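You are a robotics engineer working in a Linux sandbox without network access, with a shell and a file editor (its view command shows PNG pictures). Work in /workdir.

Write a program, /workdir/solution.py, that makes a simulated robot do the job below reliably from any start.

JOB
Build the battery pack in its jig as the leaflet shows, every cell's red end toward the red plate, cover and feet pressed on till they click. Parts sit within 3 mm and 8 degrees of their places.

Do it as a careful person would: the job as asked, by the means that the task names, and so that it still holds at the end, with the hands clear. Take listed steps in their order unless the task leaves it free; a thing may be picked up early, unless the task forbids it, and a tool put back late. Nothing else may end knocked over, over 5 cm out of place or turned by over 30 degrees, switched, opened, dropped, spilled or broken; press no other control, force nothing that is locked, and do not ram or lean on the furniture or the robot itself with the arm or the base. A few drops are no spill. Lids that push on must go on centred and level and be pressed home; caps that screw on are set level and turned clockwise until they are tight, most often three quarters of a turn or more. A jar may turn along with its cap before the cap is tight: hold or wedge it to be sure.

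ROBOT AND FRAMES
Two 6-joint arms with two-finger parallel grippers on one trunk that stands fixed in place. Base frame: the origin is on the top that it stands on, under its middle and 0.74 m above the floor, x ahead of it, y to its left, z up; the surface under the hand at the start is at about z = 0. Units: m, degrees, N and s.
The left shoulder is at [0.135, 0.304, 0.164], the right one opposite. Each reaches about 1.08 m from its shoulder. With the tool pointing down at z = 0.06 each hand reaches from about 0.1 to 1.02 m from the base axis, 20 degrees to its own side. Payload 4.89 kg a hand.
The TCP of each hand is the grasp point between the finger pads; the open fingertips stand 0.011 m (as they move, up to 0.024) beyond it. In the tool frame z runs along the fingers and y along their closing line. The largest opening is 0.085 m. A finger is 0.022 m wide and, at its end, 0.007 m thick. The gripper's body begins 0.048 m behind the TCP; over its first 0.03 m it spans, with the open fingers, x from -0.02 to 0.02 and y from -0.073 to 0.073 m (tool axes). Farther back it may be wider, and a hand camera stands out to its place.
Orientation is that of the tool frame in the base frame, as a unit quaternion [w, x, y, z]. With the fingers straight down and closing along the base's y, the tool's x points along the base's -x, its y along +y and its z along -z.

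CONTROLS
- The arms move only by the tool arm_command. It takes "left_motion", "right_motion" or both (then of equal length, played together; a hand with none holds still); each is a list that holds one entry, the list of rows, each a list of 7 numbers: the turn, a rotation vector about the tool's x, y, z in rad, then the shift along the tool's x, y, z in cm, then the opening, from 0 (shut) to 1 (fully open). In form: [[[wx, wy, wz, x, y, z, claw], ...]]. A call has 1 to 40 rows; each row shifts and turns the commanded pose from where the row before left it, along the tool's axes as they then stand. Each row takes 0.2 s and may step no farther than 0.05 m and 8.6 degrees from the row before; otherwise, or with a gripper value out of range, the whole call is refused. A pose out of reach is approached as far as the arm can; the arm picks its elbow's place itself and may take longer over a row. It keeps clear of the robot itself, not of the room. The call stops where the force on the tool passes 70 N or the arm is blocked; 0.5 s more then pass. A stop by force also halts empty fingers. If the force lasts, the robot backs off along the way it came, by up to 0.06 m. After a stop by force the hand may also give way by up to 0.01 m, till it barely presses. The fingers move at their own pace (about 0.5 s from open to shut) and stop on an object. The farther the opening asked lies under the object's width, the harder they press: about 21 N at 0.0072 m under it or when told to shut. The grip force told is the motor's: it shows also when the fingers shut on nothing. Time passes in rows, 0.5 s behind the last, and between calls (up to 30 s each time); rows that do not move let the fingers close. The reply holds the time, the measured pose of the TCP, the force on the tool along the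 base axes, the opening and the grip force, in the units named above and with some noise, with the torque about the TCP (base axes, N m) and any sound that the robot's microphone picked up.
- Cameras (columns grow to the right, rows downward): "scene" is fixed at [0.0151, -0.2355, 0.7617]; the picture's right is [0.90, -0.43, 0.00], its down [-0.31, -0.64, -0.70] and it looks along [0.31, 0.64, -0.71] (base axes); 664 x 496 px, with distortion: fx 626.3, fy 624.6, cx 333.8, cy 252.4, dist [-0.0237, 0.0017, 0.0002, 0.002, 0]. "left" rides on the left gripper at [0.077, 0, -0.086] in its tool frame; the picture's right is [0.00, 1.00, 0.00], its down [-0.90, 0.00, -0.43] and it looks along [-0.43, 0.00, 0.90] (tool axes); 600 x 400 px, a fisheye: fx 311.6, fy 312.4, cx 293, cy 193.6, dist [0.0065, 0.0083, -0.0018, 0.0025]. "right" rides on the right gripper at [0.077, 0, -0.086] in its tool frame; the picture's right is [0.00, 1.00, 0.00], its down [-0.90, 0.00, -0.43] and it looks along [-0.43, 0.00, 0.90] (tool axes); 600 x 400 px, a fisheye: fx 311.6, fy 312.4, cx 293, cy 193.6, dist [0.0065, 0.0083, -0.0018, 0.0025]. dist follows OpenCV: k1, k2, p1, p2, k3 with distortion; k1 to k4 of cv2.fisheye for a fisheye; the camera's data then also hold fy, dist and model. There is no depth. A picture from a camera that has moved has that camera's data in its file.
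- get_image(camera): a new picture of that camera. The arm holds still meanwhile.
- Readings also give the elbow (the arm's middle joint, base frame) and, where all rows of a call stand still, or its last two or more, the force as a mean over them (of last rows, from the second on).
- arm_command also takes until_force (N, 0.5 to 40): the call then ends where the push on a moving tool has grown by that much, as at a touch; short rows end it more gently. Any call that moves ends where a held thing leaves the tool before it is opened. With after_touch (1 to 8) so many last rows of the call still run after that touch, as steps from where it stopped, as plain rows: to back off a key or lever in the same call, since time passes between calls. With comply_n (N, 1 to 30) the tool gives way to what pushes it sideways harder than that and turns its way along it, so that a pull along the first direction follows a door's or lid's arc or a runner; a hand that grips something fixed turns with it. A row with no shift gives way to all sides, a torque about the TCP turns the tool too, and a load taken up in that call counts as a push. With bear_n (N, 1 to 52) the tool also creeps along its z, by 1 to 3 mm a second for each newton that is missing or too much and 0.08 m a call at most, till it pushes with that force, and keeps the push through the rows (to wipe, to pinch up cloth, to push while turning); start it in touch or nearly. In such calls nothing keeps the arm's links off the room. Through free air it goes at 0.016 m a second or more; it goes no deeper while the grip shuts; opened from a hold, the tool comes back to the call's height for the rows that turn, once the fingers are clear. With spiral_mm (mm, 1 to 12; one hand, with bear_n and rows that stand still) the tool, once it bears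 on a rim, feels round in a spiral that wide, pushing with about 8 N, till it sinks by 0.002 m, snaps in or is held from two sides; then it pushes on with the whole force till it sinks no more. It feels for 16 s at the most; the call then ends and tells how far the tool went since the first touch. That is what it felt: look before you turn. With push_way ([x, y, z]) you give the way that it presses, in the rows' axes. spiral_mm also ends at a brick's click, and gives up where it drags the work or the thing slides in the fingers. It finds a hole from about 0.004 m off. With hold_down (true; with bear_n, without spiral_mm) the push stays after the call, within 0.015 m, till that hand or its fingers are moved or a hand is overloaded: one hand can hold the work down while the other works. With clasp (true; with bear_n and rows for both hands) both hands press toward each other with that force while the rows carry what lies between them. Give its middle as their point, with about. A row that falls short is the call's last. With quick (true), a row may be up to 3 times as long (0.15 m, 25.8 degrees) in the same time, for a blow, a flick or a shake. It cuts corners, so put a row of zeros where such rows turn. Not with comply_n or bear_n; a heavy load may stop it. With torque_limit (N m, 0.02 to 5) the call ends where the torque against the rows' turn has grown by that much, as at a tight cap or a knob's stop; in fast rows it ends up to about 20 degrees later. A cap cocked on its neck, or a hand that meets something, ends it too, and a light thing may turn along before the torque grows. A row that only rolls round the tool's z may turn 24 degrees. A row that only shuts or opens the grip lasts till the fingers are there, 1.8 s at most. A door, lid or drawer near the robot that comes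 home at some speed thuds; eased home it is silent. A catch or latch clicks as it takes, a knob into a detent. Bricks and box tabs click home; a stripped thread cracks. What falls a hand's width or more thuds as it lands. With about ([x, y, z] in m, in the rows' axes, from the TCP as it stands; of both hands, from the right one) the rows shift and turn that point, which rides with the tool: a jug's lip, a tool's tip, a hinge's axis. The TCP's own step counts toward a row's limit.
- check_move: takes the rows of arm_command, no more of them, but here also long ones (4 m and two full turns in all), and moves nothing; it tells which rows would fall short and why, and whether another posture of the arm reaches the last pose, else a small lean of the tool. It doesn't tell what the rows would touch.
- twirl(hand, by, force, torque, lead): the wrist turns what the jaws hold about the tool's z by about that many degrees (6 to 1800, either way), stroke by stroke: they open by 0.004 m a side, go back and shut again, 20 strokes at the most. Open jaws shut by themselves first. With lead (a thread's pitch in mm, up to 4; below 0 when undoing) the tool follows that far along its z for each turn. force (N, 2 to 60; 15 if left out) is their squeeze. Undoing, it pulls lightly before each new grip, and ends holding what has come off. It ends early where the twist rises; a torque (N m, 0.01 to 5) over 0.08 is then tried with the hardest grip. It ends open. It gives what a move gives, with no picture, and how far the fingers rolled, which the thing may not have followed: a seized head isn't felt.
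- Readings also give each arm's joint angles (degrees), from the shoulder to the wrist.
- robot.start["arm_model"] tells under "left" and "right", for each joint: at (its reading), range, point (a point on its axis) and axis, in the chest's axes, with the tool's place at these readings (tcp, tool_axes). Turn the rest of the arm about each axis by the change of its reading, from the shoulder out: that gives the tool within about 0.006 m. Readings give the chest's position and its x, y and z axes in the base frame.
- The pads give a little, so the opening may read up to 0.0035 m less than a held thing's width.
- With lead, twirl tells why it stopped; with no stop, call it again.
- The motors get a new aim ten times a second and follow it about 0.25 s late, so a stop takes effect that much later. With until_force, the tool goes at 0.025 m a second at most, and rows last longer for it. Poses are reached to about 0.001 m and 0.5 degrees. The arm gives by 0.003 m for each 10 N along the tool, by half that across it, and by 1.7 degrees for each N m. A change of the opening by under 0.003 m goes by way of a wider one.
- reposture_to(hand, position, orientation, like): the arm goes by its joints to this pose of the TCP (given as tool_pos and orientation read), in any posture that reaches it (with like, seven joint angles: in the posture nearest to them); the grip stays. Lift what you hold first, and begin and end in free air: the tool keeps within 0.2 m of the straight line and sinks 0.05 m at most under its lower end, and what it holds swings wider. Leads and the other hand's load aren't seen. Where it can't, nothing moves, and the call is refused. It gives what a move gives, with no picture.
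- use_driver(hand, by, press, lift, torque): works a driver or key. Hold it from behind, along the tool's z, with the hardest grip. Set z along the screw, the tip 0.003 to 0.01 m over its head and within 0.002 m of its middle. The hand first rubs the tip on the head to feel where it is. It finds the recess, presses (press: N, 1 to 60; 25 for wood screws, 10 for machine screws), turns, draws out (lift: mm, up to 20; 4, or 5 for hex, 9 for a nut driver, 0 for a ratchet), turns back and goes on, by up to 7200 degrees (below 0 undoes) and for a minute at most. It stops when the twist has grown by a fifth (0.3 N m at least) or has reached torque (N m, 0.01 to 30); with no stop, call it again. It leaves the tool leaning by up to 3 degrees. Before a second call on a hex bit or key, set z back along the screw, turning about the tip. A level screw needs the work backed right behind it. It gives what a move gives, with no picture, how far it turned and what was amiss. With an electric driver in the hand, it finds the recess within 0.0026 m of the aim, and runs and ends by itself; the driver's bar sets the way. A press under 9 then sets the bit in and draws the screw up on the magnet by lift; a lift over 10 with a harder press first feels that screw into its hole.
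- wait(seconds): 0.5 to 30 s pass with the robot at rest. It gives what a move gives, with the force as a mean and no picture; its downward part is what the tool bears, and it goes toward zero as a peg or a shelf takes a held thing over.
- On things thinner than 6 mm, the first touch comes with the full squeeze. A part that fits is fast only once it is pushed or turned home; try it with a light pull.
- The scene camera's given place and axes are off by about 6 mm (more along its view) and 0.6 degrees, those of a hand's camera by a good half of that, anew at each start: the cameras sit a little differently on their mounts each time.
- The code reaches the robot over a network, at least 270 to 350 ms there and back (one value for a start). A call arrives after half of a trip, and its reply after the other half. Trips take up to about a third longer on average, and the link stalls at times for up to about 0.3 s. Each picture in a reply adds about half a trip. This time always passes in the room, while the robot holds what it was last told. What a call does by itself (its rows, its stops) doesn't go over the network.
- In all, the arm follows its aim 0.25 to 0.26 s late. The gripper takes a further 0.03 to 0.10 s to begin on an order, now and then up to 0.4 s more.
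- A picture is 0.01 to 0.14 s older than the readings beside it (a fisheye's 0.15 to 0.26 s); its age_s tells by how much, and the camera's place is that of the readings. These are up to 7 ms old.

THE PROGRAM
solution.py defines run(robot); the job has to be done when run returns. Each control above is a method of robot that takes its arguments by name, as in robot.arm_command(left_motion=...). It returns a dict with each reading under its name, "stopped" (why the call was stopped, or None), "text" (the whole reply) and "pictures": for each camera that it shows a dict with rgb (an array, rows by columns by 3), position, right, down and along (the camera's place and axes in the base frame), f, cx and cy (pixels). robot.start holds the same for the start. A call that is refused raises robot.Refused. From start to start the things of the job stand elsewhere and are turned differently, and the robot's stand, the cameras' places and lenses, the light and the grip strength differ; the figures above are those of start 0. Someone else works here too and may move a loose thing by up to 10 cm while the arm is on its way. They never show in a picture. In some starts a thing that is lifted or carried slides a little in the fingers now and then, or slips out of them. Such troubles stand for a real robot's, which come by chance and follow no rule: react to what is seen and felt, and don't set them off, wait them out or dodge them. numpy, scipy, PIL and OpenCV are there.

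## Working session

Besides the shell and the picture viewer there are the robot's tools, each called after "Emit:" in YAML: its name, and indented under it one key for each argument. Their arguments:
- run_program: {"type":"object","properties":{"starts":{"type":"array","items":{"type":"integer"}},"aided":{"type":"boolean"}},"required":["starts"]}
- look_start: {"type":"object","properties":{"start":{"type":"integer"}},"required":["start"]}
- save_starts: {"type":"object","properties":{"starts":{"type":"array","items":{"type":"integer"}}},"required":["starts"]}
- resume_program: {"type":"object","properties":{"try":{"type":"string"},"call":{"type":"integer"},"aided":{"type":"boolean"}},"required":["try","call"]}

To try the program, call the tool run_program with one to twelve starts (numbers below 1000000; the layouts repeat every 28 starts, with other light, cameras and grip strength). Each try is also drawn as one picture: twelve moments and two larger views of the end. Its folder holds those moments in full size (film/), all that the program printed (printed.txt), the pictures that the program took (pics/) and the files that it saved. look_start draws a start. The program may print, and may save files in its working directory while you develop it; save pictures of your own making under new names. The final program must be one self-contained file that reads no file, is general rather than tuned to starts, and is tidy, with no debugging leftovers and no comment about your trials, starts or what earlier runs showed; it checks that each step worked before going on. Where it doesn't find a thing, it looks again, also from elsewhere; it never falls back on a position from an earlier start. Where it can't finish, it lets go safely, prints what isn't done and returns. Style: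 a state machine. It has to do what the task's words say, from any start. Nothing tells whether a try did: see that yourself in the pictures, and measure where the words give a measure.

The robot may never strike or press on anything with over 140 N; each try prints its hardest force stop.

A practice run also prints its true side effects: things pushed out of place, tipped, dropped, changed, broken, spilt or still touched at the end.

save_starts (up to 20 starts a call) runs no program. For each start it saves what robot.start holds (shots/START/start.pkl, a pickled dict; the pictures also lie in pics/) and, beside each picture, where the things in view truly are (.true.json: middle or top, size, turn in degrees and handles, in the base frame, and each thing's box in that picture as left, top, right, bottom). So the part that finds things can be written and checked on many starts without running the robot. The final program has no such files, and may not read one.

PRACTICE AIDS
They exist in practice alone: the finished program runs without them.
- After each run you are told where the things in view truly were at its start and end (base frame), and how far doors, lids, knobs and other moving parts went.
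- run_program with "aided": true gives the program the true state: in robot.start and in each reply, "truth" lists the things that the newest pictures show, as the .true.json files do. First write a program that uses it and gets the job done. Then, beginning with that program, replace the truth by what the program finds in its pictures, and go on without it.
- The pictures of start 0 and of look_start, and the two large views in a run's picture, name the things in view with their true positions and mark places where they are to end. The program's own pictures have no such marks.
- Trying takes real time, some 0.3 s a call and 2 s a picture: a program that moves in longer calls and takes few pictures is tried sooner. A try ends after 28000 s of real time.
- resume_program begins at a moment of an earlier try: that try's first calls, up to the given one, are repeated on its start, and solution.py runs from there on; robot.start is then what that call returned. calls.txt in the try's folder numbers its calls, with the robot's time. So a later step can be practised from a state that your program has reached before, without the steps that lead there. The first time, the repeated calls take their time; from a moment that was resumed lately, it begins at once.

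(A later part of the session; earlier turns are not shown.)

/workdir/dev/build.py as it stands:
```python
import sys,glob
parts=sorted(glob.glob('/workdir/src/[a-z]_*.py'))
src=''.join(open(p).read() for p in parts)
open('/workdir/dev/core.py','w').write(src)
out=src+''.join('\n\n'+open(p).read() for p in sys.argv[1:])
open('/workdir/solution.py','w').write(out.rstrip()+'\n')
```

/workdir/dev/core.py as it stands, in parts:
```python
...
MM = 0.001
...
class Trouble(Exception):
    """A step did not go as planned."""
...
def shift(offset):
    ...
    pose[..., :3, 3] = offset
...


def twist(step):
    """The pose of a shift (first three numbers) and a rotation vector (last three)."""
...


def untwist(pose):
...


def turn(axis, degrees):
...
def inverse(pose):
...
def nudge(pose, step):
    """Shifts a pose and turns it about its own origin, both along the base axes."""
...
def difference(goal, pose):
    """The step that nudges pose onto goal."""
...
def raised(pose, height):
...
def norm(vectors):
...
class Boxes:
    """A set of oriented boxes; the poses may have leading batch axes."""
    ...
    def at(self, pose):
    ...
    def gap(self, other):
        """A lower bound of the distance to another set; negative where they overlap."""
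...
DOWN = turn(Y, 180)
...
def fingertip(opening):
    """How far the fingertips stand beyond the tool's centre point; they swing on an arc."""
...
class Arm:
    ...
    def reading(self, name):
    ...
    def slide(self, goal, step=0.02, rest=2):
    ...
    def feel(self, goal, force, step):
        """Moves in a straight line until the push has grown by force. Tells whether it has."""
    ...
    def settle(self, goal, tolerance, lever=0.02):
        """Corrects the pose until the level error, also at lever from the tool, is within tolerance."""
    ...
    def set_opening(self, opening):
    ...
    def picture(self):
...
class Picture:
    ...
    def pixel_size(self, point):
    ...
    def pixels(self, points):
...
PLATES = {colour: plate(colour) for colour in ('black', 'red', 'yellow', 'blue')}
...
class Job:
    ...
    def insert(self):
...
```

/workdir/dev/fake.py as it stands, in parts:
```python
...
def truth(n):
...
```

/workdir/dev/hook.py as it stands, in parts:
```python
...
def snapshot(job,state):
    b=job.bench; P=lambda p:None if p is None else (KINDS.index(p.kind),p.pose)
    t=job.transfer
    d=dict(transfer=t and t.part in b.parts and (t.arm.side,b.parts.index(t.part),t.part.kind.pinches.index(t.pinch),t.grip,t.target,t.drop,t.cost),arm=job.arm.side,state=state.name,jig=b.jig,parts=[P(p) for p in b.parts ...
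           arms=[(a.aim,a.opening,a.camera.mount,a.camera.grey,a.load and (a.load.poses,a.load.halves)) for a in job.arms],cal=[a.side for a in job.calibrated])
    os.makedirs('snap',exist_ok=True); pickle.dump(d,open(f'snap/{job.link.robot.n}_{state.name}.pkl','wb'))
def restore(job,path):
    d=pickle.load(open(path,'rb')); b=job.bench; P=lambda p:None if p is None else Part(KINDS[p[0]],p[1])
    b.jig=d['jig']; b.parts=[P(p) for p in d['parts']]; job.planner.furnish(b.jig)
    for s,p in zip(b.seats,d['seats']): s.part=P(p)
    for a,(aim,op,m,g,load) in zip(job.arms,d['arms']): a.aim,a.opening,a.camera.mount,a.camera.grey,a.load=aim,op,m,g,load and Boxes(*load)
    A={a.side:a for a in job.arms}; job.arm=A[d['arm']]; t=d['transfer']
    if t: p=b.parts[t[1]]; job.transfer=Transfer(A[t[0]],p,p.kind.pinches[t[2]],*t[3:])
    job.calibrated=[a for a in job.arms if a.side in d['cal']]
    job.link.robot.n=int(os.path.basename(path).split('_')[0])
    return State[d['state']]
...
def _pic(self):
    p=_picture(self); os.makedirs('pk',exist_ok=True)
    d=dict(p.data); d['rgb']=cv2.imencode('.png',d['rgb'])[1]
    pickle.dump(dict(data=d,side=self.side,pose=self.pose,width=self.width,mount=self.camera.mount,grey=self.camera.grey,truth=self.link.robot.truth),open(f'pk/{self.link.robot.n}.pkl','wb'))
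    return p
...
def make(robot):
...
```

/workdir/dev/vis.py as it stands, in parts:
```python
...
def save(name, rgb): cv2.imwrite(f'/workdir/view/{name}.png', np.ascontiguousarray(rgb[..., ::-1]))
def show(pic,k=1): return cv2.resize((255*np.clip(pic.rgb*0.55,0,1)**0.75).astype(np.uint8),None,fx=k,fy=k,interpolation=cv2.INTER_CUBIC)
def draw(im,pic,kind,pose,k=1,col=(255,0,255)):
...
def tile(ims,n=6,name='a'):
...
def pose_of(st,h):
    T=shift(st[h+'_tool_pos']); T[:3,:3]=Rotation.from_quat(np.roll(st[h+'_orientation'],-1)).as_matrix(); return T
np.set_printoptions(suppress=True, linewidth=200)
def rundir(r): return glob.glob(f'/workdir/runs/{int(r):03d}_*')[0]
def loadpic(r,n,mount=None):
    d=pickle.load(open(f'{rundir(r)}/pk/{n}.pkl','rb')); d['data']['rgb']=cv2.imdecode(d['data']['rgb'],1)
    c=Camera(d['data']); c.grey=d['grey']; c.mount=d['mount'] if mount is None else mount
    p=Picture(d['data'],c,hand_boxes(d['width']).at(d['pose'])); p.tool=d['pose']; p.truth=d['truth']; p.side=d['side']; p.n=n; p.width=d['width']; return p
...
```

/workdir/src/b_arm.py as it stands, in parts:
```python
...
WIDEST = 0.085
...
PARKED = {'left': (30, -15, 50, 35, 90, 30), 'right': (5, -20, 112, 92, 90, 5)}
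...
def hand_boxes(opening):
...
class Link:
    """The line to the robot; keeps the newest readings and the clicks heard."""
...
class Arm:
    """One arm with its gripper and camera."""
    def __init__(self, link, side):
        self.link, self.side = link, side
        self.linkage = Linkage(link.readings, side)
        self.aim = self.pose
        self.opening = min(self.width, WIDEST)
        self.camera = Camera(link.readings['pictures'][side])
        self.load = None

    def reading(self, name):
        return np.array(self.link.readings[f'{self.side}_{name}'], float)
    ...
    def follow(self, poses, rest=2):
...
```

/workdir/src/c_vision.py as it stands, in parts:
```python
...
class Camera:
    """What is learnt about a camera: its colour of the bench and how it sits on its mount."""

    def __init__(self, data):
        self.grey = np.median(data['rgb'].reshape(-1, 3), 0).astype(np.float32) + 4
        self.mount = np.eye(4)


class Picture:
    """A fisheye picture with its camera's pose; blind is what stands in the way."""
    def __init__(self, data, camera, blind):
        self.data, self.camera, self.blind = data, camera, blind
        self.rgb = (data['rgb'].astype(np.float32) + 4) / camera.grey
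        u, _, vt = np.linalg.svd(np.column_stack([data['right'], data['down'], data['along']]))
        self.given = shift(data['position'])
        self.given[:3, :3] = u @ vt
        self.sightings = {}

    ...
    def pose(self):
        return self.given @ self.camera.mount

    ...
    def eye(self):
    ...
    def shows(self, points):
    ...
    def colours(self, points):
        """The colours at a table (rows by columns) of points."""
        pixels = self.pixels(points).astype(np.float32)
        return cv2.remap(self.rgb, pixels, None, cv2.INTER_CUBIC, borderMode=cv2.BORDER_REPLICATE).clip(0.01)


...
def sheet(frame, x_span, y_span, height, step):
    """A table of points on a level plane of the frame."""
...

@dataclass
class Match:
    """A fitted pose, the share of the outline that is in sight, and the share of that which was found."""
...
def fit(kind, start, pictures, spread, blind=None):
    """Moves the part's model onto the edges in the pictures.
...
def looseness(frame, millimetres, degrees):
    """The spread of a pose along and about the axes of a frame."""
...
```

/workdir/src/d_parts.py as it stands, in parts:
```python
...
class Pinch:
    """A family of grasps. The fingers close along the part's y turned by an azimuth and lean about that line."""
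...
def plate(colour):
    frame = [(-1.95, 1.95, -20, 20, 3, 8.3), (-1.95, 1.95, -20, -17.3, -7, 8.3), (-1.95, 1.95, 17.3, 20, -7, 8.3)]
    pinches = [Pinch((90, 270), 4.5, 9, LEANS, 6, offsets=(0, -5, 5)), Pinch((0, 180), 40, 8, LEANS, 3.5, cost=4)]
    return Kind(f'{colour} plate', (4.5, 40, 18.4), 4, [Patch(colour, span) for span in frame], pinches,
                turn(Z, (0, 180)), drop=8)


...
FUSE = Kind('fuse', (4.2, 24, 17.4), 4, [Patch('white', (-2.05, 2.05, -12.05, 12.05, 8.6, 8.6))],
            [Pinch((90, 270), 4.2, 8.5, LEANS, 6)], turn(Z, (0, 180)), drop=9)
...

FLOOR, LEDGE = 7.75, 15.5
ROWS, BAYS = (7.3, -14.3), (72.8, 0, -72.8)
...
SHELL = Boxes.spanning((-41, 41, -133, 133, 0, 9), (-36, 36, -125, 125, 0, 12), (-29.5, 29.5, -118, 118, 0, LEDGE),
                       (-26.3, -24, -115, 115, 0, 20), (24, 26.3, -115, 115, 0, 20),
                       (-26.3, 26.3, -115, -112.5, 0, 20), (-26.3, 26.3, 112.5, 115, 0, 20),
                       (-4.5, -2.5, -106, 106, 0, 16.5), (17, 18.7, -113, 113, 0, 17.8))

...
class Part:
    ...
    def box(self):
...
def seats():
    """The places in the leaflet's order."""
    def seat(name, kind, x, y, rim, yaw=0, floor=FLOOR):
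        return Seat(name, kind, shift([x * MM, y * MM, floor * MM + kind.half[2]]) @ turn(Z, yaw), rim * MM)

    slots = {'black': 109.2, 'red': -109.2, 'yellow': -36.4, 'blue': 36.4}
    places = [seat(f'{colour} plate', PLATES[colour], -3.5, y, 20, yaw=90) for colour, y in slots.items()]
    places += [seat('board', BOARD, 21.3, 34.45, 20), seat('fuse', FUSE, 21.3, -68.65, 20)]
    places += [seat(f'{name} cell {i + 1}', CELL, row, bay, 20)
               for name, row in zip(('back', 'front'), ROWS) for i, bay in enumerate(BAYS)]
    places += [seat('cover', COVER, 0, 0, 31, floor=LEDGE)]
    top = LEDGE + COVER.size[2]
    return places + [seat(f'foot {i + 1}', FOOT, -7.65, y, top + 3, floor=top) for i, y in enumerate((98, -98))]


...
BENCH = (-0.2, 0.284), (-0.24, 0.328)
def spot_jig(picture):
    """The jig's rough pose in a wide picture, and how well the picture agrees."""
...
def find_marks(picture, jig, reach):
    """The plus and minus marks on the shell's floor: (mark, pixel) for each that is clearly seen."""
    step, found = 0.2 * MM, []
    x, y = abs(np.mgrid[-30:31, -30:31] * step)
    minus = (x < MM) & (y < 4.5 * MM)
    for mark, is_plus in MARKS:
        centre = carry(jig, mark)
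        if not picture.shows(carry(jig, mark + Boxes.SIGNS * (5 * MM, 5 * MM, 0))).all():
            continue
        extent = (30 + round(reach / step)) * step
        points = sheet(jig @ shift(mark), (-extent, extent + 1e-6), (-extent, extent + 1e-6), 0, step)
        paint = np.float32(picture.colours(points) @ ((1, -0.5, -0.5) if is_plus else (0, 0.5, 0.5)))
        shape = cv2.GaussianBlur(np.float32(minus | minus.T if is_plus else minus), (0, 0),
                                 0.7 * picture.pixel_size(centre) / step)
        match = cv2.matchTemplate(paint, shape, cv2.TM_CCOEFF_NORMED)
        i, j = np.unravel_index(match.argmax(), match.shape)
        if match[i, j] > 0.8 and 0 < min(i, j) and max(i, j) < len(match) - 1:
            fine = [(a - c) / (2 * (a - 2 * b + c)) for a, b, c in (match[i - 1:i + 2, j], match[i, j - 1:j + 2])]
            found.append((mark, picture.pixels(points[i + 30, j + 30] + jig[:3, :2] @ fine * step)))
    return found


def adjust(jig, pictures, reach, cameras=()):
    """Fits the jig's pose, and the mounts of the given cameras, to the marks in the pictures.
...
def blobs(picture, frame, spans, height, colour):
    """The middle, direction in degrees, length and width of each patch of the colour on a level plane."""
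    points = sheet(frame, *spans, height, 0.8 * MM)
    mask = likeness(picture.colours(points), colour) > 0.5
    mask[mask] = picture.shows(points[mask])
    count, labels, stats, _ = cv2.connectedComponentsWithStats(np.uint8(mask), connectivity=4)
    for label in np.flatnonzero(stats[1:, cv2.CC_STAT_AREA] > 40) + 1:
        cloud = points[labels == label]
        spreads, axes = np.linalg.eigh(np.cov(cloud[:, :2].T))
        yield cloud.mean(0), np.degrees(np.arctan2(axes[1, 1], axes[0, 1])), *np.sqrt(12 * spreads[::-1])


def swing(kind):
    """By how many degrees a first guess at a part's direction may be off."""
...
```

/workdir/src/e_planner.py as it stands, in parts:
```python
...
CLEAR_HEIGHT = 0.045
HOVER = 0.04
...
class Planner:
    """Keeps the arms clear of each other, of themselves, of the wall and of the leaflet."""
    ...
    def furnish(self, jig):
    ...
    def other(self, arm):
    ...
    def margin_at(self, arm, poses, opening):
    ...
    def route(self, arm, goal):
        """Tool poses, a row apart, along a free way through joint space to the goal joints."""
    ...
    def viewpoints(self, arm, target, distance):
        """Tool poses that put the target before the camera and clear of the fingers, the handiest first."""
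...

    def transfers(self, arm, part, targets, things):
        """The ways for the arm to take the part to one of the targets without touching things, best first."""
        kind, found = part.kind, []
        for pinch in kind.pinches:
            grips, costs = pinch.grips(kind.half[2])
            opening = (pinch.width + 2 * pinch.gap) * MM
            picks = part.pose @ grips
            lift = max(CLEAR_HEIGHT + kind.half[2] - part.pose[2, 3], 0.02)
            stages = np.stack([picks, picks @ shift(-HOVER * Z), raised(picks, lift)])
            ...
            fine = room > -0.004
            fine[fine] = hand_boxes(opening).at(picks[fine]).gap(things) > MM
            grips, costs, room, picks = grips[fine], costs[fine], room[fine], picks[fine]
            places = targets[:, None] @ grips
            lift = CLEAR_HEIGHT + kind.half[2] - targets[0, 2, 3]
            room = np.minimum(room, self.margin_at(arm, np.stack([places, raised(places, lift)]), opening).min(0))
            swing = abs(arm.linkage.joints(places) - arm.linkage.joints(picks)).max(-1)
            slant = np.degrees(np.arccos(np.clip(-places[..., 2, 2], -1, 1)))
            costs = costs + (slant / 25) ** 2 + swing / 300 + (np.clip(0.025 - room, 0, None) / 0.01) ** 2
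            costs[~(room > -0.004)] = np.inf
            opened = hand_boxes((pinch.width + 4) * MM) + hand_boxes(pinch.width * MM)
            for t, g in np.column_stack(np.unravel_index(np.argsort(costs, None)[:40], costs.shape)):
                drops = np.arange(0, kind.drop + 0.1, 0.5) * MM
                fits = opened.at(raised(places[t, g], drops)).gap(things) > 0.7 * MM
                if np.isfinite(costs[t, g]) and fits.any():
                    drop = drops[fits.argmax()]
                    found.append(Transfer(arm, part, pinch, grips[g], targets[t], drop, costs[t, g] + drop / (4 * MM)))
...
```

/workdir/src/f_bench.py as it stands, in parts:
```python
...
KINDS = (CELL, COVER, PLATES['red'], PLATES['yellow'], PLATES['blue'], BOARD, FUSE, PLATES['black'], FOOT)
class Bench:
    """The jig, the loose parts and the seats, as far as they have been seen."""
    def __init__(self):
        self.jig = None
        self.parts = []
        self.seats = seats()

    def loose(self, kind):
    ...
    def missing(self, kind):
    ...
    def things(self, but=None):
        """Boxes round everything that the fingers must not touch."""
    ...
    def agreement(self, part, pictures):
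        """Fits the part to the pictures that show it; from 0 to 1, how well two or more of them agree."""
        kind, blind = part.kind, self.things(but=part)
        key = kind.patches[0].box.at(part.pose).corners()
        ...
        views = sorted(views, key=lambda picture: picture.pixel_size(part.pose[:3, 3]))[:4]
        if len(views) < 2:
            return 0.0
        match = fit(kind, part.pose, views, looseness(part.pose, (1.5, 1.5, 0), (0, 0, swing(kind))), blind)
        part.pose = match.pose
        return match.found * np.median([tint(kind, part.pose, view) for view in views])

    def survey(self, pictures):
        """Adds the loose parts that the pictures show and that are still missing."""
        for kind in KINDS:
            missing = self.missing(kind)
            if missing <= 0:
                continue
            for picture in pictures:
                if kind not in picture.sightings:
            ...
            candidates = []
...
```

```bash
cd /workdir; python3 - <<'E'
import sys; sys.path.insert(0,'dev')
from fake import *
seen={}
for n in range(28):
    for t in truth(n):
        if 'shell' in t['name'] or 'jig' in t['name'] or 'rack' in t['name'] or 'tray' in t['name']: seen.setdefault(t['name'],[]).append((n,t))
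for k,v in seen.items(): print(k,len(v),[{a:b for a,b in t.items() if a not in('box','name')} for n,t in v[:3]])
for n in (120,160,202):
    print(n,[(t['name'],t['centre'],t['size'],t['foot_top_z'],t['tilt']) for t in loadpic(9,n).truth if t['centre'][0]<0.27])
E
```

```text
contact rack 17 [{'centre': [0.337, 0.416, 0.005], 'size': [0.064, 0.196, 0.01], 'yaw': -107.0, 'tilt': 0, 'foot_top_z': [0.0, 0.01]}, {'centre': [0.34, 0.459, 0.005], 'size': [0.064, 0.196, 0.01], 'yaw': -70.0, 'tilt': 0, 'foot_top_z': [0.0, 0.01]}, {'centre': [0.34, 0.409, 0.005], 'size': [0.064, 0.196, 0.01], 'yaw': -95.0, 'tilt': 0, 'foot_top_z': [0.0, 0.01]}]
120 [('black contact plate', [0.237, 0.329, 0.018], [0.005, 0.04, 0.018], [0.009, 0.027], 0), ('blue contact plate', [0.259, 0.44, 0.013], [0.005, 0.04, 0.018], [0.004, 0.023], 0), ('yellow contact plate', [0.237, 0.184, 0.018], [0.005, 0.04, 0.018], [0.008, 0.027], 8), ('red contact plate', [0.237, 0.11, 0.018], [0.005, 0.04, 0.018], [0.009, 0.027], 0), ('lower pack shell', [0.24, 0.22, 0.014], [0.236, 0.059, 0.015], [0.006, 0.021], 0)]
160 [('black contact plate', [0.237, 0.329, 0.018], [0.005, 0.04, 0.018], [0.009, 0.027], 0), ('blue contact plate', [0.236, 0.256, 0.018], [0.005, 0.04, 0.018], [0.009, 0.027], 0), ('yellow contact plate', [0.237, 0.184, 0.018], [0.005, 0.04, 0.018], [0.008, 0.027], 8), ('red contact plate', [0.237, 0.111, 0.018], [0.005, 0.04, 0.018], [0.009, 0.027], 0), ('green protection board', [0.262, 0.255, 0.02], [0.13, 0.004, 0.023], [0.009, 0.032], 0), ('lower pack shell', [0.24, 0.22, 0.014], [0.236, 0.059, 0.015], [0.006, 0.021], 0)]
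202 [('black contact plate', [0.236, 0.329, 0.018], [0.005, 0.04, 0.018], [0.009, 0.027], 0), ('blue contact plate', [0.236, 0.256, 0.018], [0.005, 0.04, 0.018], [0.009, 0.027], 0), ('yellow contact plate', [0.237, 0.184, 0.018], [0.005, 0.04, 0.018], [0.008, 0.027], 8), ('red contact plate', [0.237, 0.111, 0.018], [0.005, 0.04, 0.018], [0.009, 0.027], 0), ('green protection board', [0.262, 0.255, 0.02], [0.13, 0.004, 0.023], [0.009, 0.032], 0), ('teal lithium cell', [0.247, 0.293, 0.018], [0.065, 0.018, 0.018], [0.008, 0.028], 6), ('lower pack shell', [0.24, 0.22, 0.014], [0.236, 0.059, 0.015], [0.006, 0.021], 0)]
```

```bash
cd /workdir; cat > dev/x.py <<'E'
RESUME='/workdir/runs/009_start1/snap/120_PLAN.pkl'
def tell(job,arm,tag,key):
    arm.picture(); print(tag,[(t['name'][:6],t['centre'],t['tilt'],t['yaw'],t['foot_top_z']) for t in job.link.robot.truth if any(k in t['name'] for k in key)])
def run(robot):
    job,state=make(robot); arm=job.arms[1]
    J=shift([0.2406,0.2207,0.0008]); kind=PLATES['yellow']
    def tool(dy,tipz,w): return J@shift([-3.5*MM,(-36.4+dy)*MM,(tipz-0.8)*MM])@DOWN@shift(-fingertip(w)*Z)
    arm.set_opening(0.016); up=tool(0,50,0.016); arm.slide(up); tell(job,arm,'start',['yellow'])
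    def repinch():
        arm.slide(tool(0,21,0.005),step=0.005); arm.settle(tool(0,21,0.005),0.3*MM); arm.set_opening(0); print('w',arm.width,arm.reading('contact_force'))
        arm.set_opening(0.016); arm.slide(up,step=0.005); tell(job,arm,'repinch',['yellow'])
    repinch()
    for s in (1,-1):
      for push in (1,2,3.5):
        arm.slide(tool(0,24,0.016),step=0.005)
        h=arm.feel(tool(s*(5.4+push),24,0.016),3,0.001); d=difference(arm.pose,tool(0,24,0.016))[1]*1000; tell(job,arm,f'pushing {s*push} {h} {d-s*5.4:.1f}',['yellow'])
        arm.slide(tool(0,24,0.016),step=0.002);  tell(job,arm,'   let go',['yellow'])
E
python3 dev/build.py dev/hook.py dev/x.py
```

```text
(no output)
```

Emit:
resume_program:
  try: "runs/009_start1"
  call: 120
  aided: true

```text
start 1: the program ran to its end; ended at 327 s after 40 calls; force stops 0; side effects: none; picture: runs/012_start1/film.png
truly, at the start (base frame, m): black contact plate middle [0.337, 0.416, 0.013], turned -17.0 degrees; blue contact plate middle [0.261, 0.439, 0.013], turned -17.0 degrees; yellow contact plate middle [0.375, 0.404, 0.013], turned -17.0 degrees; red contact plate middle [0.299, 0.427, 0.013], turned -17.0 degrees; green protection board middle [0.403, 0.167, 0.016], turned -84.0 degrees; white thermal fuse middle [0.413, 0.392, 0.013], turned -107.0 degrees; teal lithium cell middle [0.334, 0.257, 0.013], turned 6.0 degrees; teal lithium cell middle [0.338, 0.219, 0.013], turned 6.0 degrees; teal lithium cell middle [0.342, 0.18, 0.013], turned -174.0 degrees; teal lithium cell middle [0.346, 0.141, 0.013], turned 6.0 degrees; teal lithium cell middle [0.351, 0.102, 0.013], turned -174.0 degrees; teal lithium cell middle [0.355, 0.063, 0.013], turned 6.0 degrees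; pack cover middle [0.472, 0.22, 0.009], turned -90.0 degrees; pack foot middle [0.385, 0.314, 0.006], turned -93.0 degrees; pack foot middle [0.482, 0.477, 0.006], turned -78.0 degrees; contact rack middle [0.337, 0.416, 0.005], turned -107.0 degrees
truly, at the end (base frame, m): black contact plate middle [0.237, 0.33, 0.018], turned -90.0 degrees; blue contact plate middle [0.259, 0.44, 0.013], turned -17.0 degrees; yellow contact plate middle [0.237, 0.183, 0.018], turned -90.0 degrees; red contact plate middle [0.237, 0.111, 0.018], turned -91.0 degrees; green protection board middle [0.403, 0.167, 0.016], turned -84.0 degrees; white thermal fuse middle [0.412, 0.393, 0.013], turned -107.0 degrees; teal lithium cell middle [0.334, 0.257, 0.013], turned 6.0 degrees; teal lithium cell middle [0.342, 0.18, 0.013], turned -174.0 degrees; teal lithium cell middle [0.346, 0.141, 0.013], turned 6.0 degrees; teal lithium cell middle [0.351, 0.102, 0.013], turned -174.0 degrees; teal lithium cell middle [0.355, 0.063, 0.013], turned 6.0 degrees; pack cover middle [0.472, 0.22, 0.009], turned -90.0 degrees; pack foot middle [0.482, 0.477, 0.006], turned -78.0 degrees; lower pack shell middle [0.24, 0.22, 0.014], turned -90.0 degrees; cell rest middle [0.359, 0.162, 0.005], turned -84.0 degrees; blower fan middle [0.378, -0.012, 0.005], turned -94.0 degrees
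start [('yellow', [0.237, 0.184, 0.018], 8, -90.0, [0.008, 0.027])]
w 0.0054 [ 0.4 -0.1  0.4]
repinch [('yellow', [0.237, 0.184, 0.018], 8, -90.0, [0.008, 0.027])]
pushing 1 False -0.3 [('yellow', [0.237, 0.184, 0.018], 8, -90.0, [0.008, 0.027])]
   let go [('yellow', [0.237, 0.184, 0.018], 8, -90.0, [0.008, 0.027])]
pushing 2 False 2.0 [('yellow', [0.237, 0.184, 0.018], 8, -90.0, [0.008, 0.027])]
   let go [('yellow', [0.237, 0.184, 0.018], 8, -90.0, [0.008, 0.027])]
pushing 3.5 True 2.7 [('yellow', [0.237, 0.185, 0.018], 9, -90.0, [0.008, 0.027])]
   let go [('yellow', [0.237, 0.185, 0.018], 8, -90.0, [0.008, 0.027])]
pushing -1 False 0.3 [('yellow', [0.237, 0.185, 0.018], 6, -90.0, [0.008, 0.027])]
   let go [('yellow', [0.237, 0.185, 0.018], 8, -90.0, [0.008, 0.027])]
pushing -2 False -1.8 [('yellow', [0.237, 0.183, 0.018], 2, -90.0, [0.008, 0.027])]
   let go [('yellow', [0.237, 0.184, 0.018], 0, -90.0, [0.009, 0.027])]
pushing -3.5 False -3.1 [('yellow', [0.237, 0.183, 0.018], 8, -90.0, [0.008, 0.027])]
   let go [('yellow', [0.237, 0.183, 0.018], 8, -90.0, [0.008, 0.027])]
```

```bash
cd /workdir; python3 - <<'E'
import sys; sys.path.insert(0,'dev')
from vis import *
for n in (58,79,108,131,151,195):
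    p=loadpic(9,n); print(n,p.width,[(t['name'][:6],t['centre'],t['size'],t['foot_top_z'],t['tilt'],t['yaw']) for t in p.truth if t['centre'][2]>0.035 and t['centre'][0]<0.3])
def zoom(p,pt,r=0.028,size=450):
    c=p.pixels(np.array(pt)); k=size/2/(r/p.pixel_size(np.array(pt)))
    M=np.array([[k,0,size/2-k*c[0]],[0,k,size/2-k*c[1]]]); return cv2.warpAffine(show(p),M,(size,size),flags=cv2.INTER_CUBIC)
ims=[zoom(loadpic(9,151),[0.237,0.184,0.02]),zoom(loadpic(9,173),[0.237,0.111,0.02]),zoom(loadpic(9,120),[0.237,0.184,0.02]),zoom(loadpic(9,138),[0.237,0.256,0.02])]
tile(ims,4)
E
```

```text
58 0.0054 [('black ', [0.239, 0.328, 0.054], [0.005, 0.04, 0.018], [0.045, 0.064], 0, -90.0)]
79 0.0051 [('red co', [0.235, 0.11, 0.055], [0.005, 0.04, 0.018], [0.046, 0.065], 1, -90.0)]
108 0.0053 [('yellow', [0.235, 0.186, 0.052], [0.005, 0.04, 0.018], [0.042, 0.061], 1, -90.0)]
131 0.0053 [('blue c', [0.236, 0.259, 0.054], [0.005, 0.04, 0.018], [0.044, 0.063], 1, -90.0)]
151 0.0042 [('green ', [0.263, 0.253, 0.056], [0.13, 0.004, 0.023], [0.044, 0.067], 0, -90.0)]
195 0.0649 [('teal l', [0.251, 0.292, 0.055], [0.065, 0.018, 0.018], [0.045, 0.064], 0, -91.0)]
```

View /workdir/view/a.png

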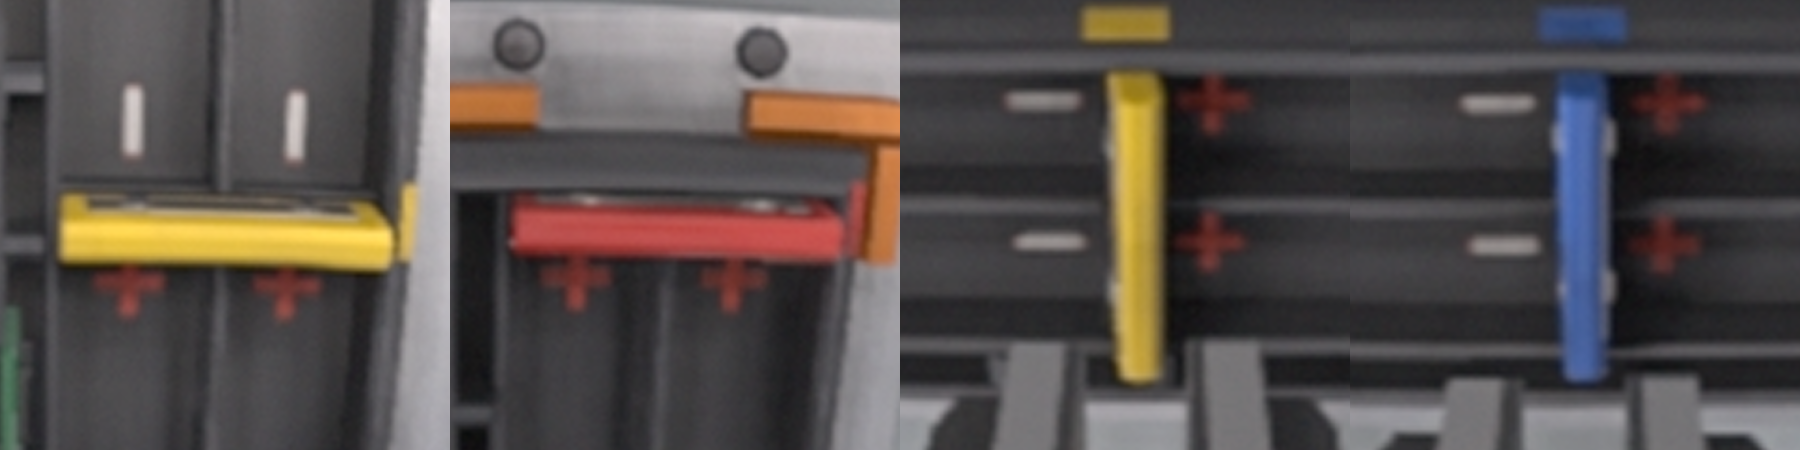

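```bash
cd /workdir; python3 - <<'E'
def sub(p,a,b):
    s=open(p).read(); assert a in s,(p,a); open(p,'w').write(s.replace(a,b))
c='/workdir/src/c_vision.py'
sub(c,'''    """What is learnt about a camera: its colour of the bench and how it sits on its mount."""''',
'''    """What is learnt about a camera: its colour of the bench, how it sits on its mount, and the
    correction (stand) that makes the readings of its arm agree with those of the other."""''')
sub(c,'''        self.mount = np.eye(4)
''','''        self.mount, self.stand = np.eye(4), np.eye(4)
''')
sub(c,'''        self.rgb = (data['rgb'].astype(np.float32) + 4) / camera.grey
''','''        self.rgb = data['rgb'].astype(np.float32) + 4
''')
sub(c,"return self.given @ self.camera.mount","return self.camera.stand @ self.given @ self.camera.mount")
sub(c,'''        return cv2.remap(self.rgb, pixels, None, cv2.INTER_CUBIC, borderMode=cv2.BORDER_REPLICATE).clip(0.01)''',
'''        rgb = cv2.remap(self.rgb, pixels, None, cv2.INTER_CUBIC, borderMode=cv2.BORDER_REPLICATE)
        return rgb.clip(1) / self.camera.grey''')
b='/workdir/src/b_arm.py'
sub(b,'''        self.aim = self.pose
        self.opening = min(self.width, WIDEST)
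        self.camera = Camera(link.readings['pictures'][side])
''','''        self.camera = Camera(link.readings['pictures'][side])
        self.aim = self.pose
        self.opening = min(self.width, WIDEST)
''')
sub(b,'''.as_matrix()
        return pose

    @property
    def joints''','''.as_matrix()
        return self.camera.stand @ pose

    @property
    def joints''')
d='/workdir/src/d_parts.py'
sub(d,"FLOOR, LEDGE = 7.75, 15.5","FLOOR, LEDGE, LIP = 8.5, 16.3, 21")
sub(d,'''                       (-26.3, -24, -115, 115, 0, 20), (24, 26.3, -115, 115, 0, 20),
                       (-26.3, 26.3, -115, -112.5, 0, 20), (-26.3, 26.3, 112.5, 115, 0, 20),
                       (-4.5, -2.5, -106, 106, 0, 16.5), (17, 18.7, -113, 113, 0, 17.8))''',
'''                       (-26.3, -24, -115, 115, 0, LIP), (24, 26.3, -115, 115, 0, LIP),
                       (-26.3, 26.3, -115, -112.5, 0, LIP), (-26.3, 26.3, 112.5, 115, 0, LIP),
                       (-4.5, -2.5, -106, 106, 0, 17.5), (17, 18.7, -113, 113, 0, 18.5))''')
sub(d,"y, 20, yaw=90)","y, LIP, yaw=90)")
sub(d,"34.45, 20), seat('fuse', FUSE, 21.3, -68.65, 20)","34.45, LIP), seat('fuse', FUSE, 21.3, -68.65, LIP)")
sub(d,"CELL, row, bay, 20)","CELL, row, bay, 27)")
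sub(d,"COVER, 0, 0, 31, floor","COVER, 0, 0, 32, floor")
sub(d,"(4.5, 40, 18.4), 4,","(5.3, 40, 18.5), 4,")
sub(d,"Pinch((90, 270), 4.5, 9,","Pinch((90, 270), 5.3, 9,")
sub(d,"*np.sqrt(12 * spreads[::-1])","*np.sqrt(12 * abs(spreads[::-1]))")
sub(d,'''        if not picture.shows(carry(jig, mark + Boxes.SIGNS * (5 * MM, 5 * MM, 0))).all():
            continue
''','''        slant = carry(inverse(jig), picture.eye) - mark
        behind_rib = slant[1] * (1 if is_plus else -1) < -0.5 * slant[2]
        if behind_rib or not picture.shows(carry(jig, mark + Boxes.SIGNS * (5 * MM, 5 * MM, 0))).all():
            continue
''')
f='/workdir/src/f_bench.py'
sub(f,"> -MM\n","> 2 * MM\n")
sub(f,'''        if len(views) < 2:
            return 0.0
''','''        if len(views) < 2:
            self.hints.append(part.pose[:3, 3])
            return 0.0
''')
sub(f,'''        self.parts = []
''','''        self.parts, self.hints = [], []
''')
sub(f,'''still missing."""
''','''still missing.

        What only one picture shows is left as a hint where to look next.
        """
        self.hints = []
''')
e='/workdir/src/e_planner.py'
sub(e,'''    def transfers(self''','''    def touches(self, arm, point, things):
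        """Tool poses that rest the shut fingertips on the point, the handiest first."""
        yaw, lean = np.array(list(product(range(0, 360, 15), range(-40, 41, 10)))).T
        poses = shift(point) @ turn(Z, yaw) @ turn(Y, lean) @ shift(-0.011 * np.sign(lean)[:, None] * X)
        poses = poses @ DOWN @ shift(-fingertip(0) * Z)
        room = self.margin_at(arm, np.stack([poses, raised(poses, 0.025)]), 0).min(0)
        fine = (room > -0.004) & (hand_boxes(0).at(raised(poses, 2 * MM)).gap(things) > 0)
        cost = (lean / 15) ** 2 + abs(arm.linkage.joints(poses) - arm.joints).max(-1) / 60 + crowding(room)
        return poses[fine][np.argsort(cost[fine])]

    def transfers(self''')
sub(e,"swing / 300 + (np.clip(0.025 - room, 0, None) / 0.01) ** 2","swing / 300 + crowding(room)")
sub(e,'''@dataclass
class Transfer''','''def crowding(room):
    """The cost of having little room left."""
    return (np.clip(0.025 - room, 0, None) / 0.01) ** 2


@dataclass
class Transfer''')
sub('/workdir/dev/vis.py',"pic.rgb*0.55","pic.rgb/pic.camera.grey*0.55")
sub('/workdir/dev/vis.py',"c.grey=d['grey'];","c.grey=d['grey']; c.stand=d.get('stand',np.eye(4));")
h='/workdir/dev/hook.py'
sub(h,"mount=self.camera.mount,","mount=self.camera.mount,stand=self.camera.stand,")
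sub(h,"(a.aim,a.opening,a.camera.mount,a.camera.grey,","(a.aim,a.opening,(a.camera.mount,a.camera.stand),a.camera.grey,")
sub(h,"a.aim,a.opening,a.camera.mount,a.camera.grey,a.load=","a.aim,a.opening,(a.camera.mount,a.camera.stand),a.camera.grey,a.load=")
sub(h,",cal=[a.side for a in job.calibrated]","")
sub(h,"    job.calibrated=[a for a in job.arms if a.side in d['cal']]\n","")
E
cat >> dev/hook.py <<'E'
def true_near(job,pose,reach=0.02):
    T=[t for t in (job.link.robot.truth or []) if norm(np.array(t['centre'])-pose[:3,3])<reach and 'shell' not in t['name']]
    return [(t['name'][:8],(np.array(t['centre'])*1000-pose[:3,3]*1000).round().astype(int).tolist(),t['tilt'],t['yaw']) for t in T]
E
cat > src/g_job.py <<'E'
# ---------------------------------------------------------------- the job

class State(Enum):
    FIND_JIG = auto()
    SEARCH = auto()
    PLAN = auto()
    APPROACH = auto()
    GRASP = auto()
    CARRY = auto()
    INSERT = auto()
    PRESS = auto()
    CHECK = auto()
    RECOVER = auto()
    FINISH = auto()
    DONE = auto()


# Where to try next, in millimetres across and along a part, when it lands on the rim of its seat.
FEELERS = ((0, 0), (0, 0), (0.8, 0), (-0.8, 0), (0, 1), (0, -1), (1.4, 0.8), (-1.4, -0.8), (1.4, -0.8), (-1.4, 0.8))


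class Job:
    """The state machine: each state is a method that returns the next state."""

    def __init__(self, robot):
        self.link = Link(robot)
        self.arms = [Arm(self.link, side) for side in ('left', 'right')]
        self.planner = Planner(self.arms)
        self.bench = Bench()
        self.pictures = []
        self.transfer = None
        self.arm = self.arms[0]

    def run(self, state=State.FIND_JIG):
        while state is not State.DONE:
            state = self.step(state)

    def step(self, state):
        return getattr(self, state.name.lower())()

    @property
    def seat(self):
        return next((seat for seat in self.bench.seats if seat.part is None), None)

    # -- moving and looking

    def park(self, arm):
        if abs(arm.joints - PARKED[arm.side]).max() > 5:
            arm.follow(self.planner.route(arm, np.array(PARKED[arm.side], float)), rest=0)

    def travel(self, arm, pose):
        """Takes the arm to the pose through free air, with the other arm out of the way."""
        self.park(self.planner.other(arm))
        self.arm = arm
        arm.follow(self.planner.route(arm, arm.linkage.joints(pose)))

    def look(self, target, distance, arms=None, unlike=()):
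        """A picture of the target, if it can be had, from another side than the pictures in unlike."""
        for arm in arms or (self.arm, self.planner.other(self.arm)):
            poses = self.planner.viewpoints(arm, target, distance)
            if len(poses):
                alike = sum((poses[:, :3, 1] @ other.pose[:3, 0] > 0.4 for other in unlike), np.zeros(len(poses)))
                arm.opening = WIDEST
                self.travel(arm, poses[alike.argmin()])
                return [arm.picture()]
        return []

    def calibrate(self, arm):
        """Measures from several sides how the arm's camera sits. Returns where this arm finds the jig."""
        jig, pictures = self.bench.jig, []
        for x, y, distance in ((0, 0.08, 0.18), (0.03, 0, 0.22), (0, -0.08, 0.18), (-0.02, 0.04, 0.17), (0.02, -0.05, 0.2)):
            pictures += self.look(carry(jig, (x, y, 0)), distance, [arm], pictures)
        grid = sheet(jig, *BENCH, 0, 0.01)
        arm.camera.grey *= np.median(np.vstack([picture.colours(grid)[picture.shows(grid)] for picture in pictures]), 0)
        for reach in (8 * MM, 3 * MM):
            jig, marks, miss = adjust(jig, pictures, reach, [arm.camera])
        print('calibrated', arm.side, len(pictures), marks, round(miss, 2), (untwist(arm.camera.mount) * 1000).round(1), (untwist(jig) * 1000).round(1))
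        self.pictures += pictures
        return jig

    # -- states

    def find_jig(self):
        arm = self.arms[0]
        picture = Picture(self.link.readings['pictures'][arm.side], arm.camera, hand_boxes(arm.width).at(arm.pose))
        jig, score = spot_jig(picture)
        self.bench.jig = max((adjust(jig @ turn(Z, yaw), [picture], 5 * MM) for yaw in (0, 180)), key=lambda way: way[1])[0]
        self.planner.furnish(self.bench.jig)
        first, second = (self.calibrate(arm) for arm in self.arms)
        self.bench.jig = nudge(first, difference(second, first) / 2)
        for arm, jig in zip(self.arms, (first, second)):
            arm.camera.stand = self.bench.jig @ inverse(jig)
            arm.aim = arm.camera.stand @ arm.aim
        return State.SEARCH

    def search(self):
        bench = self.bench
        grid = sheet(bench.jig, *BENCH, 0.01, 0.02)
        tried = np.zeros(grid.shape[:2])
        for looks in range(1, 21):
            views = tried + sum(picture.shows(grid) & (norm(grid - picture.eye) < 0.36) for picture in self.pictures)
            need = cv2.GaussianBlur(0.4 ** views, (0, 0), 3, borderType=cv2.BORDER_CONSTANT)
            need += sum(np.exp(-norm(grid - hint) / 0.02) for hint in bench.hints) * 0.2 ** tried
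            target = grid[np.unravel_index(need.argmax(), need.shape)]
            tried += norm(grid - target) < 0.05
            self.pictures += self.look(target, 0.26, unlike=self.pictures[-1:])
            if looks >= 6:
                bench.survey(self.pictures)
                if not any(bench.missing(kind) for kind in KINDS):
                    break
        self.pictures = []
        return State.PLAN

    def plan(self):
        seat, bench = self.seat, self.bench
        if seat is None:
            return State.FINISH
        targets = bench.jig @ seat.pose @ seat.kind.symmetries
        options = [option for part in bench.loose(seat.kind) for arm in self.arms
                   for option in self.planner.transfers(arm, part, targets, bench.things(but=part))]
        self.transfer = min(options, key=lambda option: option.cost + 1.5 * (option.arm is not self.arm))
        return State.APPROACH

    def approach(self):
        transfer = self.transfer
        arm, part = transfer.arm, transfer.part
        arm.opening = (transfer.pinch.width + 2 * transfer.pinch.gap) * MM
        self.travel(arm, part.pose @ transfer.grip @ shift(-HOVER * Z))
        match = fit(part.kind, part.pose, [arm.picture()], looseness(part.pose, (1.5, 1.5, 0), (0, 0, swing(part.kind))),
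                    self.bench.things(but=part))
        print(self.seat.name, arm.side, 'hover', (difference(match.pose, part.pose) * 1000).round(1)[[0, 1, 5]], round(match.seen, 2), round(match.found, 2), true_near(self, match.pose))
        part.pose = match.pose
        return State.GRASP

    def grasp(self):
        transfer = self.transfer
        arm, part = transfer.arm, transfer.part
        pick = part.pose @ transfer.grip
        arm.slide(pick @ shift(-0.015 * Z), step=0.01, rest=1)
        if arm.feel(pick, 6, 0.005):
            raise Trouble('the fingers met something')
        arm.settle(pick, 0.5 * MM)
        # The fingers centre and square the part; it keeps its place only in the plane of the pads.
        transfer.grip = transfer.grip @ twist(untwist(inverse(pick) @ arm.pose) * (1, 0, 1, 0, 1, 0))
        arm.set_opening(0)
        arm.load = part.kind.box.at(inverse(transfer.grip))
        arm.slide(raised(arm.aim, 0.012), step=0.004, rest=0)
        arm.slide(raised(arm.aim, CLEAR_HEIGHT + part.kind.half[2] - part.pose[2, 3] - 0.012), step=0.01, rest=0)
        return State.CARRY

    def carry(self):
        transfer, seat = self.transfer, self.seat
        arm, kind = transfer.arm, seat.kind
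        place = transfer.target @ transfer.grip
        floor = transfer.target[2, 3] - kind.half[2]
        self.travel(arm, raised(place, CLEAR_HEIGHT - floor))
        held = arm.pose @ inverse(transfer.grip)
        picture = arm.picture()
        match = fit(kind, held, [picture], looseness(arm.pose, (1.5, 0.3, 1), (0.3, 3, 0.5)))
        print('  w', arm.width, 'in hand', (untwist(inverse(arm.pose) @ match.pose @ transfer.grip) * 1000).round(1), round(match.seen, 2), round(match.found, 2),
              'jig', (difference(adjust(self.bench.jig, [picture], 2 * MM)[0], self.bench.jig) * 1000).round(1)[[0, 1, 5]], true_near(self, held))
        return State.INSERT

    def insert(self):
        transfer, seat = self.transfer, self.seat
        arm, kind = transfer.arm, seat.kind
        place = transfer.target @ transfer.grip
        height = seat.rim + 1.5 * MM - transfer.target[2, 3] + kind.half[2]
        arm.slide(raised(place, height), step=0.01)
        arm.settle(raised(place, height), 0.4 * MM, lever=kind.half[1])
        log = []
        for across, along in FEELERS:
            aside = shift(transfer.target[:3, :2] @ (across * MM, along * MM)) @ place
            arm.slide(raised(aside, height), step=0.002, rest=0)
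            arm.feel(raised(aside, transfer.drop or -3 * MM), 8, 0.001)
            left = difference(arm.pose, place)[2]
            log.append((difference(arm.pose, place)[:3] * 1000).round(1).tolist())
            if left < transfer.drop + 1.5 * MM:
                break
            height = left + 1.5 * MM
        print('  insert', round(transfer.drop * 1000, 1), log)
        arm.set_opening((transfer.pinch.width + 4) * MM)
        arm.load = None
        arm.slide(raised(arm.aim, 0.03), step=0.007, rest=0)
        return State.PRESS

    def press(self):
        transfer, seat = self.transfer, self.seat
        arm, kind = transfer.arm, seat.kind
        top = carry(self.bench.jig @ seat.pose, kind.half[2] * Z)
        touch = self.planner.touches(arm, top, self.bench.things(but=transfer.part))[0]
        arm.opening = 0
        self.travel(arm, raised(touch, 0.025))
        arm.slide(raised(touch, 0.014), step=0.006, rest=0)
        arm.feel(raised(touch, -0.006), 8, 0.002)
        print('  press', (difference(arm.pose, touch)[:3] * 1000).round(1))
        arm.opening = 0.03
        arm.slide(raised(arm.aim, 0.035), step=0.007)
        return State.CHECK

    def check(self):
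        transfer, seat = self.transfer, self.seat
        arm, kind = transfer.arm, seat.kind
        match = fit(kind, transfer.target, [arm.picture()], looseness(transfer.target, (1, 1, 1), (2, 2, 2)), self.bench.things(but=transfer.part))
        print('  seated', (difference(match.pose, transfer.target) * 1000).round(1), round(match.seen, 2), round(match.found, 2), true_near(self, transfer.target, 0.045))
        self.bench.parts.remove(transfer.part)
        transfer.part.pose = self.bench.jig @ seat.pose
        seat.part = transfer.part
        return State.PLAN

    def finish(self):
        for arm in self.arms:
            self.park(arm)
        return State.DONE


def run(robot):
    Job(robot).run()
E
cat > dev/x.py <<'E'
_press=Job.press
def _p(self):
    if self.seat.name=='cover': self.arm.picture(); print(true_near(self,self.transfer.target)); return State.DONE
    return _press(self)
Job.press=_p
E
python3 dev/build.py dev/hook.py dev/x.py
```

```text
(no output)
```

Emit:
run_program:
  starts: [2]
  aided: true

```text
start 2: the program ran to its end; ended at 728 s after 379 calls; force stops 0; side effects: none; picture: runs/013_start2/film.png
truly, at the start (base frame, m): black contact plate middle [0.32, 0.421, 0.013], turned -11.0 degrees; blue contact plate middle [0.241, 0.436, 0.013], turned -11.0 degrees; yellow contact plate middle [0.359, 0.414, 0.013], turned -11.0 degrees; red contact plate middle [0.281, 0.428, 0.013], turned -11.0 degrees; green protection board middle [0.4, 0.165, 0.016], turned -94.0 degrees; white thermal fuse middle [0.398, 0.406, 0.013], turned -101.0 degrees; teal lithium cell middle [0.347, 0.266, 0.013], turned -4.0 degrees; teal lithium cell middle [0.345, 0.227, 0.013], turned -4.0 degrees; teal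 lithium cell middle [0.342, 0.188, 0.013], turned 176.0 degrees; teal lithium cell middle [0.34, 0.149, 0.013], turned -4.0 degrees; teal lithium cell middle [0.337, 0.11, 0.013], turned 176.0 degrees; teal lithium cell middle [0.335, 0.071, 0.013], turned -4.0 degrees; pack cover middle [0.472, 0.22, 0.009], turned -90.0 degrees; pack foot middle [0.416, 0.343, 0.006], turned -93.0 degrees; pack foot middle [0.467, 0.38, 0.006], turned -65.0 degrees; slim netbook battery middle [0.467, -0.055, 0.006], turned -90.0 degrees
truly, at the end (base frame, m): black contact plate middle [0.236, 0.329, 0.018], turned -90.0 degrees; blue contact plate middle [0.236, 0.257, 0.018], turned -90.0 degrees; yellow contact plate middle [0.236, 0.183, 0.018], turned -90.0 degrees; red contact plate middle [0.236, 0.11, 0.018], turned -90.0 degrees; green protection board middle [0.261, 0.255, 0.02], turned -90.0 degrees; white thermal fuse middle [0.261, 0.152, 0.018], turned -90.0 degrees; teal lithium cell middle [0.246, 0.147, 0.018], turned -90.0 degrees; teal lithium cell middle [0.225, 0.293, 0.018], turned -90.0 degrees; teal lithium cell middle [0.247, 0.22, 0.018], turned -90.0 degrees; teal lithium cell middle [0.225, 0.22, 0.018], turned -90.0 degrees; teal lithium cell middle [0.247, 0.293, 0.018], turned -90.0 degrees; teal lithium cell middle [0.226, 0.147, 0.018], turned -90.0 degrees; pack cover middle [0.24, 0.22, 0.025], turned -90.0 degrees; pack foot middle [0.416, 0.343, 0.006], turned -93.0 degrees; pack foot middle [0.467, 0.38, 0.006], turned -65.0 degrees; lower pack shell middle [0.24, 0.22, 0.014], turned -90.0 degrees
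ed [-1.   0.7  2.3 42.1 -0.8 29.8] 0.89 0.84 [('blue con', [-11, 37, 0], 7, -90.0), ('yellow c', [-10, -37, 0], 8, -90.0), ('green pr', [15, 35, 2], 0, -90.0), ('teal lit', [0, 0, 3], 10, -90.0)]
back cell 3 right hover [ 0.7  0.1 -2.5] 1.0 0.95 [('teal lit', [1, 0, 0], 0, -4.0)]
  w 0.0647 in hand [-0.1  0.7  0.7  1.1 -0.1 -0.8] 0.76 0.93 jig [-0.3 -0.2 -2. ] [('teal lit', [1, 0, 0], 0, -90.0)]
  insert 8.0 [[-0.7, 0.4, 7.4]]
  press [ 0.4 -0.2  3.4]
  seated [  0.1   1.6   1.7  42.1   0.4 -32.3] 0.83 0.97 [('yellow c', [-10, 37, 0], 1, -90.0), ('red cont', [-11, -36, 0], 0, -90.0), ('white th', [14, 5, 0], 0, -90.0), ('teal lit', [0, 1, 3], 6, -90.0)]
front cell 1 right hover [ 0.6 -0.3 -2.1] 1.0 0.95 [('teal lit', [0, 0, 0], 0, -4.0)]
  w 0.0647 in hand [-0.3  0.6  0.4  0.  -0.   2.9] 0.76 0.93 jig [-0.6  0.2 -0.8] [('teal lit', [1, 0, 0], 1, -90.0)]
  insert 8.0 [[0.3, 0.2, 8.8]]
  press [-0.3 -0.3 -0.5]
  seated [ -0.8   1.3  -0.7 -21.7  -0.1  -9.4] 0.66 0.96 [('black co', [10, 37, 0], 0, -90.0), ('blue con', [10, -35, 0], 7, -90.0), ('teal lit', [-1, 1, 0], 7, -90.0), ('teal lit', [21, 1, 0], 7, -90.0)]
front cell 2 right hover [ 0.4 -0.1 -2.8] 1.0 0.96 [('teal lit', [0, 0, 0], 0, -4.0)]
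  w 0.0646 in hand [-0.6  0.6  1.4  1.7 -0.2 -2.1] 0.76 0.88 jig [-0.5  0.4 -1.6] [('teal lit', [0, 0, 0], 0, -90.0)]
  insert 8.0 [[0.0, 0.7, 8.5]]
  press [-0.3  0.  -0.4]
  seated [ -0.7   1.1  -0.7 -25.3   0.2 -14.1] 0.66 0.96 [('blue con', [10, 38, 0], 7, -90.0), ('yellow c', [11, -36, 0], 0, -90.0), ('teal lit', [21, 1, 3], 10, -90.0), ('teal lit', [-1, 1, 0], 7, -90.0)]
front cell 3 right hover [-0.   0.2  0.6] 1.0 0.96 [('teal lit', [0, 0, 0], 0, -4.0)]
  w 0.065 in hand [-0.3  0.7  1.   1.7 -0.5 -4.2] 0.76 0.86 jig [-0.1  0.4 -1.9] [('teal lit', [0, 0, 0], 1, -89.0)]
  insert 8.0 [[0.2, 1.0, 8.5]]
  press [ 0.3  0.3 -0.5]
  seated [ -0.1   0.8  -0.3 -11.6   0.1 -16.8] 0.55 0.97 [('yellow c', [11, 37, 0], 0, -90.0), ('red cont', [10, -36, 0], 0, -90.0), ('white th', [36, 5, 0], 0, -90.0), ('teal lit', [21, 1, 3], 7, -90.0), ('teal lit', [0, 1, 0], 7, -90.0)]
cover right hover [ 0.1  0.9 -5.6] 1.0 0.85 [('pack cov', [0, -2, 3], 0, -90.0)]
  w 0.0584 in hand [ 1.7 -0.4 -0.5  0.2 -7.5  0.7] 0.67 0.99 jig [0. 0. 0.] [('pack cov', [1, -2, 2], 0, -90.0)]
  insert 0.0 [[-0.3, 0.3, 5.7], [1.0, -0.2, 5.8], [1.6, -0.0, 4.7], [-1.3, 1.3, 2.4], [-0.8, 1.1, 0.0]]
[('teal lit', [7, 0, -5], 8, -90.0), ('teal lit', [-15, 0, -5], 7, -90.0), ('pack cov', [0, 0, 2], 0, -90.0)]
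```

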